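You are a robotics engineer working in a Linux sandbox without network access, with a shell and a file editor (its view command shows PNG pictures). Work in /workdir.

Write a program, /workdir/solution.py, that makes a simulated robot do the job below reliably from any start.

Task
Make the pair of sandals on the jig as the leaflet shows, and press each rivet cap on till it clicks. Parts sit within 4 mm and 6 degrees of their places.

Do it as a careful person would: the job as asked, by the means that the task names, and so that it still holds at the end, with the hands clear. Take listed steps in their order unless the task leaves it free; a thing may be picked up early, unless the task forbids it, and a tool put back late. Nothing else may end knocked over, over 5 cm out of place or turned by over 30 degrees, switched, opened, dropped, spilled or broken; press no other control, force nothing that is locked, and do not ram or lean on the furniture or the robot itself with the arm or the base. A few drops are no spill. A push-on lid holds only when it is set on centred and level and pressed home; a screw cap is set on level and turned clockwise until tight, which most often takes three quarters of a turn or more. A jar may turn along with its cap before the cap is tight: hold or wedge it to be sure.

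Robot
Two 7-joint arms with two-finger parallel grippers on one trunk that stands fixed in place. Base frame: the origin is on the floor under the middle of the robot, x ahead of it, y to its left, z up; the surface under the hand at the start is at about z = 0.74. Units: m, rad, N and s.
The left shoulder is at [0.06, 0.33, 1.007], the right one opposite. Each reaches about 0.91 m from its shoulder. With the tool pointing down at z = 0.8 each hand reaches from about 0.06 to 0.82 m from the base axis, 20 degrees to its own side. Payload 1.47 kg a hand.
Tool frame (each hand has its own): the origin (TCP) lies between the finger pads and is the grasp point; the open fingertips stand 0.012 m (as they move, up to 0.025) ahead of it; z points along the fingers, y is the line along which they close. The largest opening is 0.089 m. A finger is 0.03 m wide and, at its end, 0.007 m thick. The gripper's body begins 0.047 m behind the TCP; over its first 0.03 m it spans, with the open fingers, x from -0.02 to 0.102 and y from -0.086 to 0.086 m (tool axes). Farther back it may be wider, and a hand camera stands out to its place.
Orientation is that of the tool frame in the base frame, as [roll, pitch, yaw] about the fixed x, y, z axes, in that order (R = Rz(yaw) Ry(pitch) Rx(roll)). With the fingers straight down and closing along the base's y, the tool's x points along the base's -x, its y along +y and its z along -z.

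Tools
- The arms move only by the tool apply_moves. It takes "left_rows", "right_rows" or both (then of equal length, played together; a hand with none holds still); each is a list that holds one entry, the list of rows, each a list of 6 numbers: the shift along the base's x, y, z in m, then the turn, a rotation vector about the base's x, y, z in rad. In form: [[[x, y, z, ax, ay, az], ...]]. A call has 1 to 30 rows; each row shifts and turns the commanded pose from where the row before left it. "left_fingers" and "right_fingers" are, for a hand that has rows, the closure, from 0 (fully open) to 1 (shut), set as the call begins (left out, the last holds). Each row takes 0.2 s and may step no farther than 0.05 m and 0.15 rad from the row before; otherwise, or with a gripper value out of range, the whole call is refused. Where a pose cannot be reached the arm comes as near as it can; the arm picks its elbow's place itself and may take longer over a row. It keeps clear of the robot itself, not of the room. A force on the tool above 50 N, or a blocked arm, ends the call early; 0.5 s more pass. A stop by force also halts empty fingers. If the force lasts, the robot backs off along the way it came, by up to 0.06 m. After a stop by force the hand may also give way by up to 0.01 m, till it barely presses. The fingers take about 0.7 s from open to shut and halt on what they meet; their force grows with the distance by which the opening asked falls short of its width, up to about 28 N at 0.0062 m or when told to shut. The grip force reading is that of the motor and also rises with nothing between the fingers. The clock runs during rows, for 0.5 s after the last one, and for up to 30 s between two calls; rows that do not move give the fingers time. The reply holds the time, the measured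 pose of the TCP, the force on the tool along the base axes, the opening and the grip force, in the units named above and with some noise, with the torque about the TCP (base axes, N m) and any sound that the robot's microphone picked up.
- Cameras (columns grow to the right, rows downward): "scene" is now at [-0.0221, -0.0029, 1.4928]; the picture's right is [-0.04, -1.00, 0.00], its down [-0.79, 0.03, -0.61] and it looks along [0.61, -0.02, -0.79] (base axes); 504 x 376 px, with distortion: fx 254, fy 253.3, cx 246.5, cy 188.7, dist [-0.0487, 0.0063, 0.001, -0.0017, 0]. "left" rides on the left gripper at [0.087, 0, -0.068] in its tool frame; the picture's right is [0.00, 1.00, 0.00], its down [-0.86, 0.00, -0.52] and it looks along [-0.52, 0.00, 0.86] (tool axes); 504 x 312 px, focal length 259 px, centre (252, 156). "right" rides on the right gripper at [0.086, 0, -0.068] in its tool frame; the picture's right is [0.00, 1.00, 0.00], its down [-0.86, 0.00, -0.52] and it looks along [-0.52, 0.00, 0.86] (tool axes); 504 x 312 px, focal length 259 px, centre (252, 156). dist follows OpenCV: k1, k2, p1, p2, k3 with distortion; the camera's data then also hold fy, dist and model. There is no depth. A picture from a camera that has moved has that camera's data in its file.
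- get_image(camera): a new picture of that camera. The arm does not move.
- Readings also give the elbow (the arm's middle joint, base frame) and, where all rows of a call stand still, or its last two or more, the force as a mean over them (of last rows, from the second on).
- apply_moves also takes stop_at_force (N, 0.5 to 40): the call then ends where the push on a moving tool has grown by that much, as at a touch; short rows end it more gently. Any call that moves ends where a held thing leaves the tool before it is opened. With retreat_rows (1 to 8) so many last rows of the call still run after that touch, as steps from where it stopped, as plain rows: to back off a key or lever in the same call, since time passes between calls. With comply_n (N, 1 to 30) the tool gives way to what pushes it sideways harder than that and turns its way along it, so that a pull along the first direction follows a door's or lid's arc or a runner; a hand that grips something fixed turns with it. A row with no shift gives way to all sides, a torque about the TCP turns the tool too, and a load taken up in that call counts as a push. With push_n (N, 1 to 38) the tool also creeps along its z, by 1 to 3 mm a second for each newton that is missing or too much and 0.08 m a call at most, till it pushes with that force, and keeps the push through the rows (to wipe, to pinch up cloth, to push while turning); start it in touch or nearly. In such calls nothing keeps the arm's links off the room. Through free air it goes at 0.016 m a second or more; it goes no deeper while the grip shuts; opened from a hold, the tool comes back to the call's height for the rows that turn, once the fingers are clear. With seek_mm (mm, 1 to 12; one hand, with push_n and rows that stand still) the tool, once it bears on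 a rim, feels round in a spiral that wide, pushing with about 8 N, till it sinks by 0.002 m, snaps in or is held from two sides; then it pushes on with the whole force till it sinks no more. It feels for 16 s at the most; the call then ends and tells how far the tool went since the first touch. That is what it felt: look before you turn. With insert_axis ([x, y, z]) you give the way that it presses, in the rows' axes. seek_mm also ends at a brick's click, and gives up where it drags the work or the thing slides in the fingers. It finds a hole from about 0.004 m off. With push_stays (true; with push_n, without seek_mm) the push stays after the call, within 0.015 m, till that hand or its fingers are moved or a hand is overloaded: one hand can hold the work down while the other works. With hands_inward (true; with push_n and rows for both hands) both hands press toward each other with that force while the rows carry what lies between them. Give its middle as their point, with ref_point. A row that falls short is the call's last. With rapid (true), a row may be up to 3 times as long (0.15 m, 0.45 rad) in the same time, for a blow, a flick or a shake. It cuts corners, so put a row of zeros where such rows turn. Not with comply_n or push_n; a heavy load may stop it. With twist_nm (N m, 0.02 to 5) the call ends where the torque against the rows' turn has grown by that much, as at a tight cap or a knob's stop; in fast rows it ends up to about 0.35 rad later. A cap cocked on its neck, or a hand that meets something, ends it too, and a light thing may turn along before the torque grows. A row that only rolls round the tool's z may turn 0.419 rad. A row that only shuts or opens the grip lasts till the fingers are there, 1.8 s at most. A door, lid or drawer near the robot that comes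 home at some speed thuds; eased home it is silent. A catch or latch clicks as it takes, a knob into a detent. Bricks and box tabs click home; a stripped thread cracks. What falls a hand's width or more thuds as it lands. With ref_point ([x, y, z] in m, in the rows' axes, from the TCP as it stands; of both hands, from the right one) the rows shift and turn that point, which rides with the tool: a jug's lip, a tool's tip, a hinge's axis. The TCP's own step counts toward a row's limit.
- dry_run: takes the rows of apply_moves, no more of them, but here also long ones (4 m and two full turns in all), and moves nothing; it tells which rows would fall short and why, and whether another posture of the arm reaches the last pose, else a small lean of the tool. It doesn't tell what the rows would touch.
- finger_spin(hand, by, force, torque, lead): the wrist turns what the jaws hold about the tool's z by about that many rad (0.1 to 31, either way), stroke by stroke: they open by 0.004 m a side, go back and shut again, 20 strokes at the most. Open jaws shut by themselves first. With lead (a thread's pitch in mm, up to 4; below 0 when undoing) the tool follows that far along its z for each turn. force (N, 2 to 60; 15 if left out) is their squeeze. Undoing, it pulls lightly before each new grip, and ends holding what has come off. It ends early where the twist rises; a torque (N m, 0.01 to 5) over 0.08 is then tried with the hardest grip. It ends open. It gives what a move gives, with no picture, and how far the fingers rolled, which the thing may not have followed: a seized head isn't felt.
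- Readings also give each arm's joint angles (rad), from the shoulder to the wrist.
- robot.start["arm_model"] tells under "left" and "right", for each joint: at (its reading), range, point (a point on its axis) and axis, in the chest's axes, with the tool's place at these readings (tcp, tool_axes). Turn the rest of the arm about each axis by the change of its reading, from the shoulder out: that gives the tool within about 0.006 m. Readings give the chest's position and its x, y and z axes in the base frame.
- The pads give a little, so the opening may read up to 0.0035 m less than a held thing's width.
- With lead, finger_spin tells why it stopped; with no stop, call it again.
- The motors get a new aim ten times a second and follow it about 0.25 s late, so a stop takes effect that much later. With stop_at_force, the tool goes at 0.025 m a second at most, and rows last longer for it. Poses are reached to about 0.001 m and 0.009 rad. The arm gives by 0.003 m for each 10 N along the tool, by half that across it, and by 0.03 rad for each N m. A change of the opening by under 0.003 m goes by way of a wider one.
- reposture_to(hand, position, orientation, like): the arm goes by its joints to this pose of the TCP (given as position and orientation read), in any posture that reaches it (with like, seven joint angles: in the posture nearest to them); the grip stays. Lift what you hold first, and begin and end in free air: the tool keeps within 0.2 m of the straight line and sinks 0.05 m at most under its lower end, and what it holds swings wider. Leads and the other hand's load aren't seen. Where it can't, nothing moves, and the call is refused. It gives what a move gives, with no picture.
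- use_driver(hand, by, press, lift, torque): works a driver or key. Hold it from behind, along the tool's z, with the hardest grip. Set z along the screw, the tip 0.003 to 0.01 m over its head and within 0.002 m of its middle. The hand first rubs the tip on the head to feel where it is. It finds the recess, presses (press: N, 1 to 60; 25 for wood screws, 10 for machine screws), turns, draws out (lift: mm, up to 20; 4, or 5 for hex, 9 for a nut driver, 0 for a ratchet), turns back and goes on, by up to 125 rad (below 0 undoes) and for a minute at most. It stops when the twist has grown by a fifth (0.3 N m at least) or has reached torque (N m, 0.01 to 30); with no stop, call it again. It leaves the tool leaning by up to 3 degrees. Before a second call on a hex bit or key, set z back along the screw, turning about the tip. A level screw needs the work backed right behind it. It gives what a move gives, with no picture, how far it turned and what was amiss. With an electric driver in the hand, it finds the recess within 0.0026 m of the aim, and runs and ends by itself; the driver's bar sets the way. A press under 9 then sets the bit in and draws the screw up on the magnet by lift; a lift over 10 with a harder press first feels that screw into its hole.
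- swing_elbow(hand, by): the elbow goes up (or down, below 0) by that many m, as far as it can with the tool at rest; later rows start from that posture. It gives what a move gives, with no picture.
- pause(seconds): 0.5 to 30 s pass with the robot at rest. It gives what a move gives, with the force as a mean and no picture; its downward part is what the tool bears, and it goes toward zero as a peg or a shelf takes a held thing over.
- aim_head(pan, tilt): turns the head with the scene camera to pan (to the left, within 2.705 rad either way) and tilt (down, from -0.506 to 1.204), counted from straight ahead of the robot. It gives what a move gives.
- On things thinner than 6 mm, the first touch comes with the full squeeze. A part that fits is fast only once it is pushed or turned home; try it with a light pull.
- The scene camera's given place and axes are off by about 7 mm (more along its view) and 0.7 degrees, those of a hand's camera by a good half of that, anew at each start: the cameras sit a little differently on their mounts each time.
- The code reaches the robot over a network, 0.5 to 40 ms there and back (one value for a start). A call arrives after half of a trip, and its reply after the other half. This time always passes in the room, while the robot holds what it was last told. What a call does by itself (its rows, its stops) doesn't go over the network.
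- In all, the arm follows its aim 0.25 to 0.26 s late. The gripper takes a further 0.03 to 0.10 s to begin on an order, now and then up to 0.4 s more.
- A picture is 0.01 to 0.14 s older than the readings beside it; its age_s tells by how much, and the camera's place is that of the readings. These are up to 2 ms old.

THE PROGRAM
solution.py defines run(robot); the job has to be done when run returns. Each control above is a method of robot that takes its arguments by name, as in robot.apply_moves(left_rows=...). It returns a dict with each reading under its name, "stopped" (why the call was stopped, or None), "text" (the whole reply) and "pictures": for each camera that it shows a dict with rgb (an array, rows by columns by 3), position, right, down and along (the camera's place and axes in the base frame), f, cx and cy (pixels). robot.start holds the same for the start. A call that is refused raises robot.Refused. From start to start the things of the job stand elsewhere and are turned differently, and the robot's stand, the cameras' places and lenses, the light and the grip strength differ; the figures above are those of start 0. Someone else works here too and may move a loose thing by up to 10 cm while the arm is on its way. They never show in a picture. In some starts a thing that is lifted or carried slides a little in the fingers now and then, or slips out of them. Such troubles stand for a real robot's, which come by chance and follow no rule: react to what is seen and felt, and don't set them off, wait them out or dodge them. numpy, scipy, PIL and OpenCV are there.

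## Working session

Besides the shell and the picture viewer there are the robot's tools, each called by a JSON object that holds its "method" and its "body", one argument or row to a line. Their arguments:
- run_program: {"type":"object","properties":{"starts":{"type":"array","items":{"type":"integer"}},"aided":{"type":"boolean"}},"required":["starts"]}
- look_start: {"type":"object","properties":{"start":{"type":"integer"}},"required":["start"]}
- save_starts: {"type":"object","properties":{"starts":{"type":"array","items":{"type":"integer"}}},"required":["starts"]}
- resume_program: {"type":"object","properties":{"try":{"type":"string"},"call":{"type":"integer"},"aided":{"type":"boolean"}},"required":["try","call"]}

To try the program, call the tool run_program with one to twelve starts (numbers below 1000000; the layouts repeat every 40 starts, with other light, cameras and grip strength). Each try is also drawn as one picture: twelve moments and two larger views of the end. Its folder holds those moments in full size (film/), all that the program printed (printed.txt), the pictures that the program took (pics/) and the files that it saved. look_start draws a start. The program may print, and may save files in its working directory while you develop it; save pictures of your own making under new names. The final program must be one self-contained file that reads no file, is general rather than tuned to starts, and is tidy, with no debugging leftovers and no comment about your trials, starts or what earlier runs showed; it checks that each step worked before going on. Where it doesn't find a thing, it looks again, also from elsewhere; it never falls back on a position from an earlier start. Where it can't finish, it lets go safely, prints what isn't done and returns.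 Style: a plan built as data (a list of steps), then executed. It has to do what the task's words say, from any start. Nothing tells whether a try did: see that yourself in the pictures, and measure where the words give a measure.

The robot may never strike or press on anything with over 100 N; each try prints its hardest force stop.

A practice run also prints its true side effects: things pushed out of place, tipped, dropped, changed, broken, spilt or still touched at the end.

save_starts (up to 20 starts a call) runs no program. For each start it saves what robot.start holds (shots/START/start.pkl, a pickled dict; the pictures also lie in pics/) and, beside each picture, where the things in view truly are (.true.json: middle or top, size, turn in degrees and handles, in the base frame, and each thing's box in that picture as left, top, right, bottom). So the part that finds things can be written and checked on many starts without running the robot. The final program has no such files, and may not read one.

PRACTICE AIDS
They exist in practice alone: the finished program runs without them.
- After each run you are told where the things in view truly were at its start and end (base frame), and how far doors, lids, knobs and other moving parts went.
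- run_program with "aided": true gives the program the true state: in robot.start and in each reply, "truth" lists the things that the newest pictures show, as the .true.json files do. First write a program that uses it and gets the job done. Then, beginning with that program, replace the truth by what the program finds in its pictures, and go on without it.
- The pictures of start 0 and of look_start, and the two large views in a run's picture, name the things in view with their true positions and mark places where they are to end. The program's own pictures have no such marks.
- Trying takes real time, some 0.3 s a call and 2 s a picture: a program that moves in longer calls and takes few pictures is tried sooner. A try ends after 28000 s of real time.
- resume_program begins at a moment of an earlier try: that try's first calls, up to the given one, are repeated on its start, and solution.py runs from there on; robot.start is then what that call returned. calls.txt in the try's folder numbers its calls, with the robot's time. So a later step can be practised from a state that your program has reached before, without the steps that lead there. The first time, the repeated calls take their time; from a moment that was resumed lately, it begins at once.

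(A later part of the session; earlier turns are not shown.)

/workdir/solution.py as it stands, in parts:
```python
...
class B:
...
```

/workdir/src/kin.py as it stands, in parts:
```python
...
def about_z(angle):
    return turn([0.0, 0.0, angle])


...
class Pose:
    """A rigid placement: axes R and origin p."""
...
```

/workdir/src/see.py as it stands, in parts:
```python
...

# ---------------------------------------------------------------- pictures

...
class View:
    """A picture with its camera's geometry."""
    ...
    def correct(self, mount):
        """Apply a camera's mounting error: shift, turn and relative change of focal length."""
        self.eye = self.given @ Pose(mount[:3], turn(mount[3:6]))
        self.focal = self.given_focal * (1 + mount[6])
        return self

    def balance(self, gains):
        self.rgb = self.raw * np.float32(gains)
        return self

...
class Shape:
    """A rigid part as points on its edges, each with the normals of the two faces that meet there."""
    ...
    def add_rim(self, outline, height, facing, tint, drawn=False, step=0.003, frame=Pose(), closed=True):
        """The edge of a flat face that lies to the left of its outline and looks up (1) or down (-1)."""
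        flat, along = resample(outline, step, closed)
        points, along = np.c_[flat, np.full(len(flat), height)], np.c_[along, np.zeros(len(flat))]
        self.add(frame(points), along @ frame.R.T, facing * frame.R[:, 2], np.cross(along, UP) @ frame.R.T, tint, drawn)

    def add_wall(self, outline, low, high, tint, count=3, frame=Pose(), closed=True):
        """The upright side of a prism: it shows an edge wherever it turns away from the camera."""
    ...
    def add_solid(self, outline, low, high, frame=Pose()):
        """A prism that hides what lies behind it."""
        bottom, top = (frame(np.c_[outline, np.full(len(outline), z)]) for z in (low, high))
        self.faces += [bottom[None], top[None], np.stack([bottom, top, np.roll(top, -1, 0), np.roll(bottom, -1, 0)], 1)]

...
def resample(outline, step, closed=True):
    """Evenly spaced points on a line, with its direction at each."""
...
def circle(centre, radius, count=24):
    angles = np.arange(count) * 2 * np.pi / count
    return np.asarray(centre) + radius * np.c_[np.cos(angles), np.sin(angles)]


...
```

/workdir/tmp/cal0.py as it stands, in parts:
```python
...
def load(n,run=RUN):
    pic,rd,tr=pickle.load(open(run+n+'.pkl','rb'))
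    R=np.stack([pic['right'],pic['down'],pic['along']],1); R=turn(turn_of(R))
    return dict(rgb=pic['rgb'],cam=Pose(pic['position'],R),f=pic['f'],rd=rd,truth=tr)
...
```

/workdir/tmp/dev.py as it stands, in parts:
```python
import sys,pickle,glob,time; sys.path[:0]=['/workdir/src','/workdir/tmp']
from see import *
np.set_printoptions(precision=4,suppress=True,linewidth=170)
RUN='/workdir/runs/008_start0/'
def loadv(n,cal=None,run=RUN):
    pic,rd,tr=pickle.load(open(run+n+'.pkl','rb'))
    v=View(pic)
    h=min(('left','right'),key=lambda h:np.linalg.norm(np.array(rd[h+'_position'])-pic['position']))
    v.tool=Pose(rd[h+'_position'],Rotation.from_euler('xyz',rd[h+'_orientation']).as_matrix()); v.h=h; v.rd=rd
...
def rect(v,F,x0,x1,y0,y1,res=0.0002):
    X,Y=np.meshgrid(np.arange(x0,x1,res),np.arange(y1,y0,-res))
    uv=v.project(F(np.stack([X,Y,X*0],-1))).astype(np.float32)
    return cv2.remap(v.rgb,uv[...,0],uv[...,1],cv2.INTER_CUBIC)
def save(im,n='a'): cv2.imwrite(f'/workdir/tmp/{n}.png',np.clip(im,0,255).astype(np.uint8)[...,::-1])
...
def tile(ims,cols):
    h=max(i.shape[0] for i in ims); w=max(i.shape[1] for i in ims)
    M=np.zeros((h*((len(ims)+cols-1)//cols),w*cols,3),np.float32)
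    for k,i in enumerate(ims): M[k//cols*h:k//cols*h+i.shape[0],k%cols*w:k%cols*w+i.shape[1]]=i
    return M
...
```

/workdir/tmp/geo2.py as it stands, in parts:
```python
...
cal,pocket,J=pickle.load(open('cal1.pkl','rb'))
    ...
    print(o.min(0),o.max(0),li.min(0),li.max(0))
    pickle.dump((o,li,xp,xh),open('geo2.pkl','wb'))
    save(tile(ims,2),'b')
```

View /workdir/tmp/a.png

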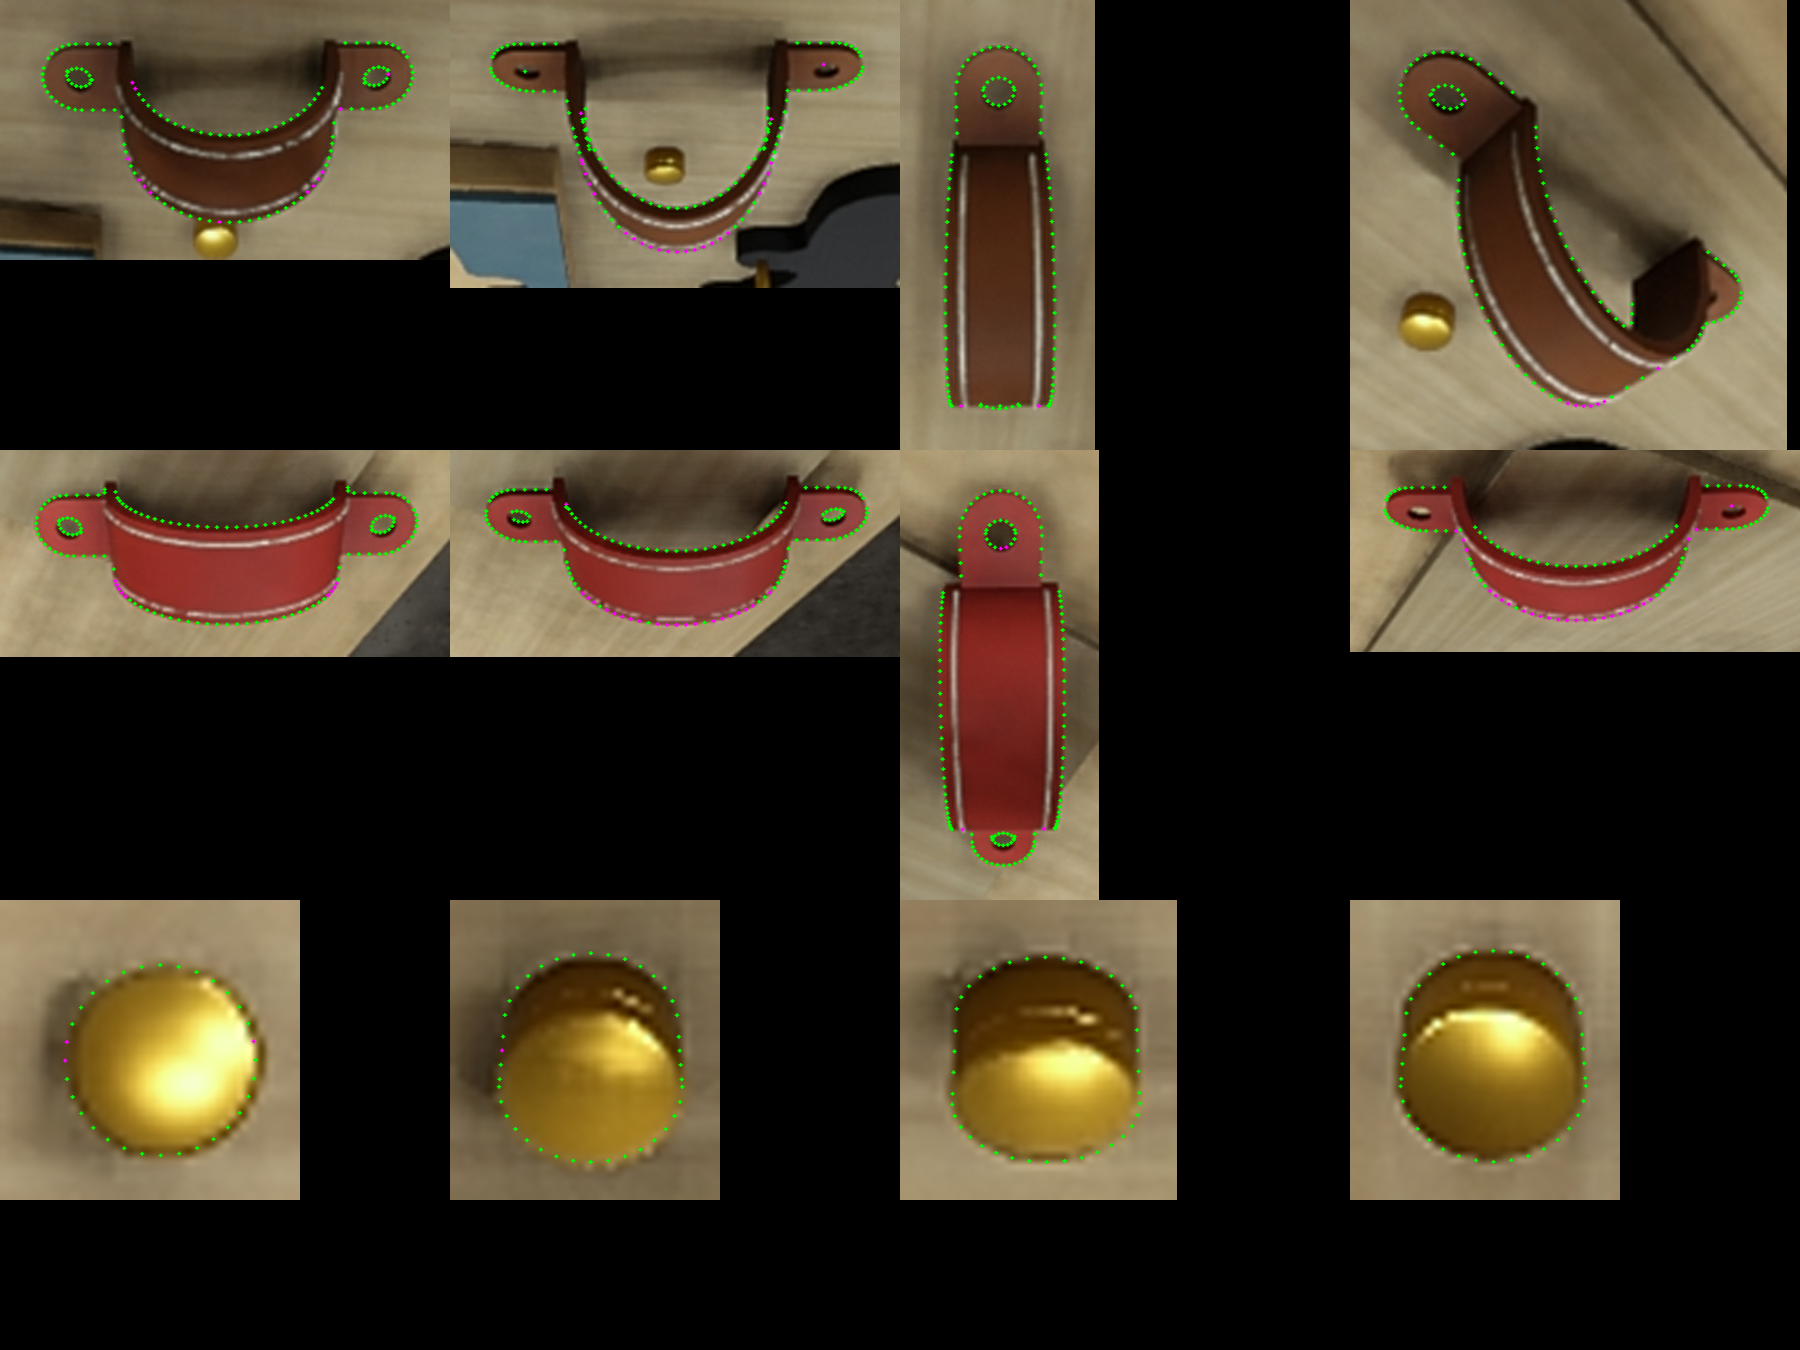

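```bash
cd /workdir/tmp; cat > geo5.py <<'E'
from geo2 import *
import textwrap
o,li,xp,xh=pickle.load(open('geo2.pkl','rb'))
def simp(o,off,tol):
    o=(o-off)*[1,-1]; o=o[::-1]; o=np.roll(o,-np.argmin(o[:,0]+np.abs(o[:,1])),0)
    a=cv2.approxPolyDP(np.float32(o*1e4)[:,None],tol,True)[:,0]; a=np.round(a).astype(int)
    return a,textwrap.fill(', '.join(f'{x},\0{y}' for x,y in a),116,initial_indent='    ',subsequent_indent='    ').replace('\0',' ')
A,ta=simp(o,[0.0003,0.0005],1.8); B,tb=simp(li,[0.0002,0.00053],1.5)
print(len(A),len(B),A.min(0),A.max(0),B.min(0),B.max(0))
open('../src/parts.py','w').write('''from see import *

# ---------------------------------------------------------------- the parts
# Sandal axes: x from heel to toe, y to the left, z up from the underside. Outlines are the left foot's, in 0.1 mm.

OUTLINE = np.reshape([
'''+ta+'''], (-1, 2)) * 1e-4
LINER = np.reshape([
'''+tb+'''], (-1, 2)) * 1e-4
SIDES = {"left": 1, "right": -1}
POSTS = np.array([[0.043, 0.043], [0.043, -0.043], [-0.031, 0.038], [-0.031, -0.038]])
POST_RADIUS, POST_TOP, HOLE_RADIUS = 0.0023, 0.030, 0.0033
SOLE_HEIGHT, BED_HEIGHT, EAR_HEIGHT, EAR_RADIUS = 0.0118, 0.010, 0.0024, 0.009
CAP_RADIUS, CAP_WALL, CAP_HEIGHT, CAP_BORE = 0.0064, 0.0077, 0.009, 0.0026
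STRAPS = {  # half span, height and width of the arch; place along the sandal; half distance of the holes
    "red": (0.0315, 0.0286, 0.026, 0.043, 0.043),
    "brown": (0.0267, 0.0466, 0.020, -0.031, 0.038),
}
JIG_HALF, JIG_HEIGHT, POCKET_Y, POCKET_DEPTH, POCKET_PLAY = (0.118, 0.128), 0.020, 0.062, 0.003, 0.001
BOARD_HEIGHT = 0.009


def for_side(outline, side):
    return outline if side == "left" else (outline * [1, -1])[::-1]


def jig_shape():
    shape = Shape()
    shape.add_rim(np.array([[1, 1], [-1, 1], [-1, -1], [1, -1]]) * JIG_HALF, 0, 1, "blue", True, 0.005)
    for side in SIDES:
        shape.add_rim(pocket_outline(side)[::-1], 0, 1, "blue", True)
    return shape


def pocket_outline(side):
    points, along = resample(for_side(OUTLINE, side), 0.001)
    return points + POCKET_PLAY * along[:, ::-1] * [1, -1] + [0, SIDES[side] * POCKET_Y]


def add_posts(shape, low):
    for post in POSTS:
        shape.add_wall(circle(post, POST_RADIUS, 36), low, POST_TOP - 0.002, "brass", 4)
        shape.add_rim(circle(post, 0.0014), POST_TOP - 0.0005, 1, "brass", step=0.0012)
        shape.add_solid(circle(post, POST_RADIUS - 0.0004, 8), SOLE_HEIGHT, POST_TOP - 0.001)


def sole_shape(side, sunk=0.0):
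    shape, outline = Shape(), for_side(OUTLINE, side)
    shape.add_rim(outline, SOLE_HEIGHT - 0.0003, 1, "black")
    shape.add_rim(outline, sunk + 0.0004, -1, "black")
    shape.add_solid(outline, sunk + 0.0004, SOLE_HEIGHT - 0.0003)
    add_posts(shape, SOLE_HEIGHT + 0.004)
    return shape


def footbed_shape(side, holes=True):
    shape = Shape()
    shape.add_rim(for_side(LINER, side), BED_HEIGHT + 0.0002, 1, "cream", True, 0.0025)
    for post in POSTS if holes else ():
        shape.add_rim(circle(post, HOLE_RADIUS + 0.0001)[::-1], BED_HEIGHT - 0.0002, 1, "light", True, 0.0013)
    shape.add_solid(for_side(OUTLINE, side), 0, BED_HEIGHT)
    return shape


def strap_shape(colour, holes=True):
    span, height, width, _, hole = STRAPS[colour]
    shape, band = Shape(), Pose(R=[[0, 0, 1], [1, 0, 0], [0, 1, 0]])
    arc = np.c_[np.cos(np.linspace(0, np.pi, 25)), np.sin(np.linspace(0, np.pi, 25))]
    outer, inner = (np.r_[[[a, 0]], arc * [a, b - 0.0035] + [0, 0.0035], [[-a, 0]]]
                    for a, b in ((span, height), (span - 0.0027, height - 0.0027)))
    for line in (outer, inner[::-1]):
        shape.add_wall(line, -width / 2, width / 2, colour, 5, band, False)
        for facing in (-1, 1):
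            shape.add_rim(line, facing * width / 2, facing, colour, step=0.0025, frame=band, closed=False)
    shape.add_solid(np.r_[outer, inner[::-1]], -width / 2, width / 2, band)
    ear = np.r_[[[EAR_RADIUS, span]], arc[::2] * EAR_RADIUS + [0, hole], [[-EAR_RADIUS, span]]]
    eye = circle([0, hole], HOLE_RADIUS, 16)[::-1]
    for end in (Pose(), Pose(R=about_z(np.pi))):
        for facing, z in ((-1, 0), (1, EAR_HEIGHT)):
            shape.add_rim(ear, z, facing, colour, step=0.0018, frame=end, closed=False)
            if holes:
                shape.add_rim(eye, z, facing, colour, step=0.0013, frame=end)
        shape.add_solid(np.r_[ear, ear[:1], eye, eye[:1]], 0, EAR_HEIGHT, end)
    return shape


def cap_shape():
    """Counted from the middle of its wall, with z toward the closed end."""
    shape, ring = Shape(), circle([0, 0], CAP_RADIUS, 32)
    for facing in (-1, 1):
        shape.add_rim(ring, facing * CAP_WALL / 2, facing, "brass", step=0.001)
    shape.add_wall(ring, -CAP_WALL / 2, CAP_WALL / 2, "brass", 6)
    return shape
''')
# mosaic
d=pickle.load(open('/workdir/shots/0/start.pkl','rb'))
ims=[]
for c in('left','right'):
    v=View(d['pictures'][c]).correct(cal[c][0]).balance(cal[c][1])
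    im=rect(v,Pose([0.64,0.005,0.74]),-0.3,0.4,-0.65,0.65,0.001)
    im[::50,::3]=(0,255,255); im[::3,::50]=(0,255,255)
    ims.append(im.transpose(1,0,2)[::-1][200:])
save(tile(ims,1))
E
python3 geo5.py
```

```text
126 54 [-997 -531] [997 534] [-959 -299] [957 301]
```

View /workdir/tmp/a.png

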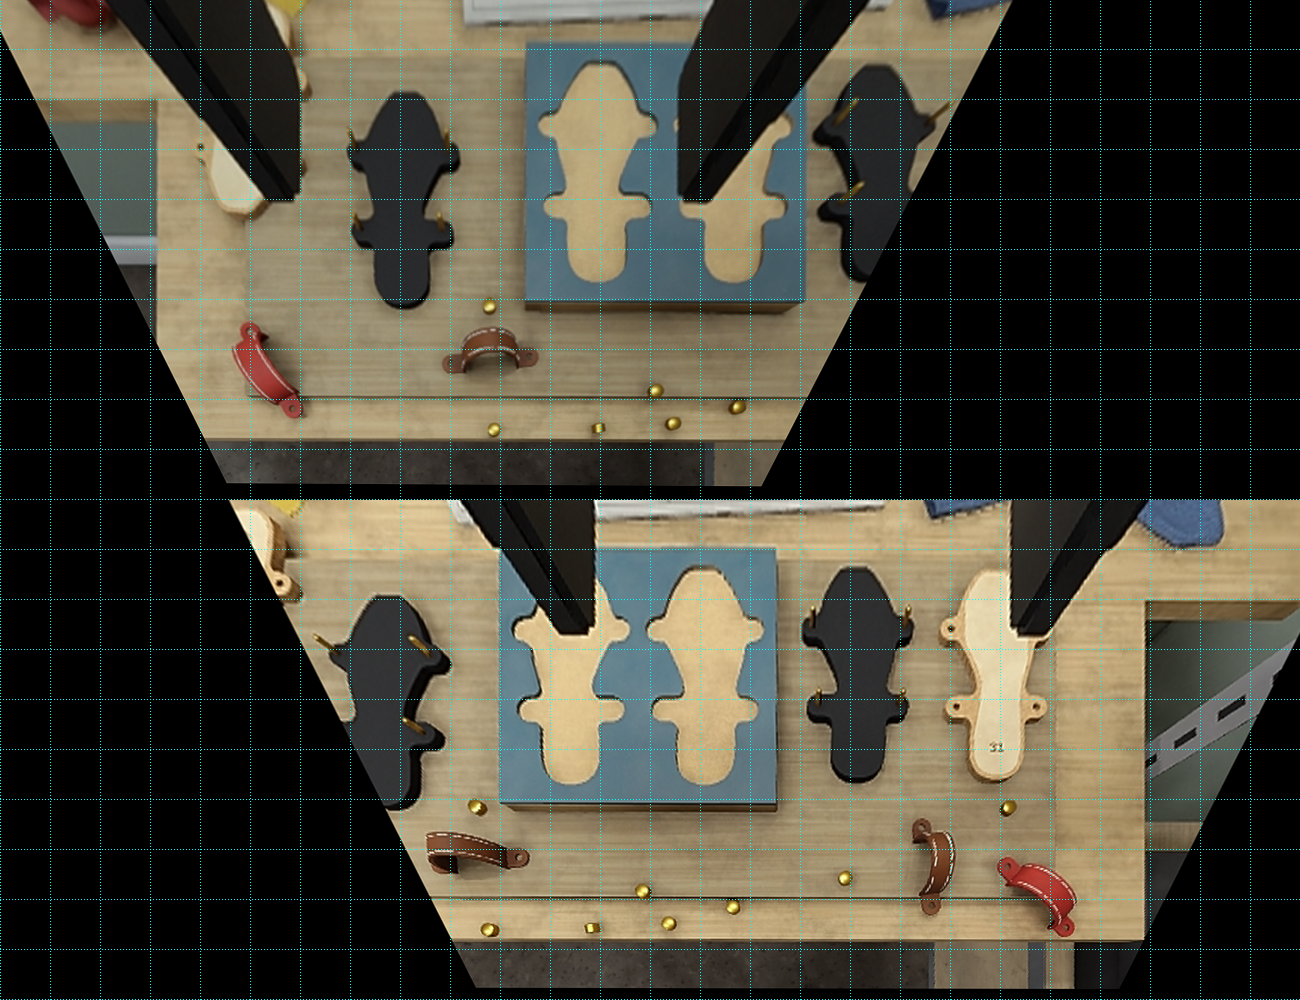

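```bash
cd /workdir; ls -la . src tmp runs | head -100; cat src/kin.py
```

```text
.:
total 44
drwxr-xr-x  8 agent agent 4096 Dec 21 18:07 .
drwxr-xr-x 22 root  root  4096 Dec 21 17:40 ..
drwxr-xr-x  2 agent agent 4096 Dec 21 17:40 pics
drwxr-xr-x  9 agent agent 4096 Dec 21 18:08 runs
drwxr-xr-x 42 agent agent 4096 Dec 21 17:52 shots
-rw-r--r--  1 agent agent 9220 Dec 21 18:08 solution.py
drwxr-xr-x  2 agent agent 4096 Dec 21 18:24 src
drwxr-xr-x  3 agent agent 4096 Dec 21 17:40 start0
drwxr-xr-x  2 agent agent 4096 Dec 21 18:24 tmp

runs:
total 36
drwxr-xr-x 9 agent agent 4096 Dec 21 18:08 .
drwxr-xr-x 8 agent agent 4096 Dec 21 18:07 ..
drwxr-xr-x 3 agent agent 4096 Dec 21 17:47 002_start1
drwxr-xr-x 4 agent agent 4096 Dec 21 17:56 004_start0
drwxr-xr-x 4 agent agent 4096 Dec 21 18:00 005_start0
drwxr-xr-x 4 agent agent 4096 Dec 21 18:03 006_start0
drwxr-xr-x 4 agent agent 4096 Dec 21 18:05 007_start0
drwxr-xr-x 4 agent agent 4096 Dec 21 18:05 007_start16
drwxr-xr-x 4 agent agent 4096 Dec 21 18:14 008_start0

src:
total 36
drwxr-xr-x 2 agent agent  4096 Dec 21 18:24 .
drwxr-xr-x 8 agent agent  4096 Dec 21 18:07 ..
-rw-r--r-- 1 agent agent  5410 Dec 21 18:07 kin.py
-rw-r--r-- 1 agent agent  6182 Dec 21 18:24 parts.py
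-rw-r--r-- 1 agent agent 11966 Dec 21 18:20 see.py

tmp:
total 9716
drwxr-xr-x 2 agent agent    4096 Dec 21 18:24 .
drwxr-xr-x 8 agent agent    4096 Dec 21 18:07 ..
-rw-r--r-- 1 agent agent 1106195 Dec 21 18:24 a.png
-rw-r--r-- 1 agent agent  393995 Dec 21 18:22 b.png
-rw-r--r-- 1 agent agent    1619 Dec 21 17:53 base0.py
-rw-r--r-- 1 agent agent    2719 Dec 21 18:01 base1.py
-rw-r--r-- 1 agent agent     453 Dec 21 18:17 cal0.pkl
-rw-r--r-- 1 agent agent    3330 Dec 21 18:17 cal0.py
-rw-r--r-- 1 agent agent    6860 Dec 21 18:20 cal1.pkl
-rw-r--r-- 1 agent agent    2482 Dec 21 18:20 cal1.py
-rw-r--r-- 1 agent agent    2216 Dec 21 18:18 col.py
-rw-r--r-- 1 agent agent    2332 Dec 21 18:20 dev.py
-rw-r--r-- 1 agent agent     599 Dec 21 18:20 geo1.py
-rw-r--r-- 1 agent agent   11237 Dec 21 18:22 geo2.pkl
-rw-r--r-- 1 agent agent    3455 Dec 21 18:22 geo2.py
-rw-r--r-- 1 agent agent     680 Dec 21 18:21 geo3.py
-rw-r--r-- 1 agent agent    2130 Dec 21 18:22 geo4.py
-rw-r--r-- 1 agent agent    5084 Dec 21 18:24 geo5.py
-rw-r--r-- 1 agent agent  220594 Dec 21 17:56 l0.png
-rw-r--r-- 1 agent agent  223891 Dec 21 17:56 l1.png
-rw-r--r-- 1 agent agent  221800 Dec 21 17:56 l2.png
-rw-r--r-- 1 agent agent  221918 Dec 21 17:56 l3.png
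-rw-r--r-- 1 agent agent  225847 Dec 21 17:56 l4.png
-rw-r--r-- 1 agent agent 3630263 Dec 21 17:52 m0.png
-rw-r--r-- 1 agent agent 3583282 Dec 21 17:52 m1.png
-rw-r--r-- 1 agent agent     494 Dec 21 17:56 mont.py
-rw-r--r-- 1 agent agent    1011 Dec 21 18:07 t.py
-rw-r--r-- 1 agent agent    1069 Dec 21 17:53 tr.py
-rw-r--r-- 1 agent agent    1177 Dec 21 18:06 tri.py
import numpy as np
from scipy.spatial.transform import Rotation

UP = np.array([0.0, 0.0, 1.0])
DOWN = np.diag([-1.0, 1.0, -1.0])


def turn(vector):
    return Rotation.from_rotvec(vector).as_matrix()


def turn_of(matrix):
    return Rotation.from_matrix(matrix).as_rotvec()


def about_z(angle):
    return turn([0.0, 0.0, angle])


def attitude(yaw, lean=0.0):
    """Tool axes: fingers down, turned by yaw; lean > 0 brings the camera's side up."""
    return about_z(yaw) @ turn([0.0, lean, 0.0]) @ DOWN


def wrap(angle):
    return (angle + np.pi) % (2 * np.pi) - np.pi


def unit(vector):
    return vector / np.maximum(np.linalg.norm(vector, axis=-1, keepdims=True), 1e-12)


class Pose:
    """A rigid placement: axes R and origin p."""

    def __init__(self, p=(0.0, 0.0, 0.0), R=np.eye(3)):
        self.p, self.R = np.array(p, float), np.array(R, float)

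    def __matmul__(self, other):
        return Pose(self.R @ other.p + self.p, self.R @ other.R)

    def __call__(self, points):
        return np.asarray(points) @ self.R.T + self.p

    def inv(self):
        return Pose(-self.R.T @ self.p, self.R.T)

    def shifted(self, by):
        return Pose(self.p + by, self.R)

    def raised(self, by):
        return self.shifted(UP * by)

    def nudged(self, step):
        """Shifted by step[:3] and turned about its own origin by step[3:], in the outer axes."""
        return Pose(self.p + step[:3], turn(step[3:]) @ self.R)

    def step_to(self, other):
        return np.r_[other.p - self.p, turn_of(other.R @ self.R.T)]

    @property
    def yaw(self):
        return np.arctan2(self.R[1, 0], self.R[0, 0])

    @property
    def tilt(self):
        return np.arccos(np.clip(self.R[2, 2], -1, 1))


class Chain:
    """Kinematics of one arm, to choose postures that keep its links off the furniture."""

    SWIVELS = np.linspace(-1.6, 1.6, 17)
    HAND_BALLS = np.array([[0, 0, -0.09, 0.045], [0, 0, -0.15, 0.05], [0.085, 0, -0.07, 0.025],
                           [0, 0.055, -0.06, 0.03], [0, -0.055, -0.06, 0.03], [0, 0, -0.005, 0.02]])

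    def __init__(self, model, chest):
        self.at = np.array(model["at"])
        self.low, self.high = np.array(model["range"]).T
        self.points = np.array(model["point"]) + chest
        self.axes = unit(np.array(model["axis"]))
        self.tool = Pose(np.array(model["tcp"]) + chest, turn(turn_of(np.array(model["tool_axes"]).T)))
        self.cross = np.array([np.cross(np.eye(3), axis) for axis in self.axes])

    def forward(self, q):
        """Joint points, joint axes, tool origin and tool axes for each row of joint angles."""
        R, p = np.tile(np.eye(3), (len(q), 1, 1)), np.zeros((len(q), 3))
        points, axes = [], []
        for i, K in enumerate(self.cross):
            points.append(R @ self.points[i] + p)
            axes.append(R @ self.axes[i])
            a = (q[:, i] - self.at[i])[:, None, None]
            R = R @ (np.eye(3) + np.sin(a) * K + (1 - np.cos(a)) * K @ K)
            p = points[-1] - R @ self.points[i]
        return np.stack(points, 1), np.stack(axes, 1), R @ self.tool.p + p, R @ self.tool.R

    def balls(self, q):
        """Centres and radii of balls that cover the links and the hand."""
        points, _, p, R = self.forward(q)
        shoulder, elbow, wrist, head = points[:, 1], points[:, 3], points[:, 5], points[:, 6]
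        links = [(shoulder + elbow) / 2, elbow, (2 * elbow + wrist) / 3, (elbow + 2 * wrist) / 3, wrist,
                 head - 0.08 * R[:, :, 2]]
        hand = np.einsum("nij,kj->nki", R, self.HAND_BALLS[:, :3]) + p[:, None]
        radii = np.r_[0.09, 0.09, 0.08, 0.07, 0.07, 0.06, self.HAND_BALLS[:, 3]]
        return np.concatenate([np.stack(links, 1), hand], 1), radii

    def postures(self, pose):
        """Elbow-up joint angles that reach the pose, one for each swivel of the arm that does."""
        reach = pose.p - 0.25 * pose.R[:, 2] - self.points[0]
        q = np.tile([0.0, 0.3, 0.0, 1.6, 0.0, 1.2, 0.0], (len(self.SWIVELS), 1))
        q[:, 2] = self.SWIVELS
        q[:, 0] = np.arctan2(reach[1], reach[0]) * self.axes[0, 2] - 0.8 * self.SWIVELS
        _, axes, _, R = self.forward(q)
        q[:, 6] = np.arctan2(np.einsum("ni,ni->n", np.cross(R[:, :, 1], pose.R[:, 1]), axes[:, 6]),
                             R[:, :, 1] @ pose.R[:, 1])
        free = [0, 1, 3, 4, 5, 6]
        for _ in range(30):
            points, axes, p, R = self.forward(q)
            error = np.c_[pose.p - p, 0.3 * turn_of(pose.R @ R.transpose(0, 2, 1))]
            miss = np.linalg.norm(error, axis=1)
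            if miss.max() < 2e-4:
                break
            J = np.concatenate([np.cross(axes, p[:, None] - points), 0.3 * axes], 2)[:, free]
            step = np.linalg.solve(J @ J.transpose(0, 2, 1) + 2e-5 * np.eye(6), J @ error[:, :, None])[:, :, 0]
            q[:, free] += step * np.minimum(1, 0.4 / np.abs(step).max(1, keepdims=True))
            q[:, 3] = np.maximum(q[:, 3], 0.45)
        q[:, [4, 6]] = wrap(q[:, [4, 6]])
        return q[(miss < 5e-4) & (q > self.low + 0.06).all(1) & (q < self.high - 0.06).all(1)]

    def strain(self, q):
        """How far each posture is from an easy one."""
        spare = np.minimum(q - self.low, self.high - q)
        spare[:, 3] = np.minimum(spare[:, 3], q[:, 3] - 0.4)
        return 0.5 * q[:, 2] ** 2 + 0.1 * q[:, 4] ** 2 + 12 * (np.maximum(0, 0.45 - spare) ** 2).sum(1)
```

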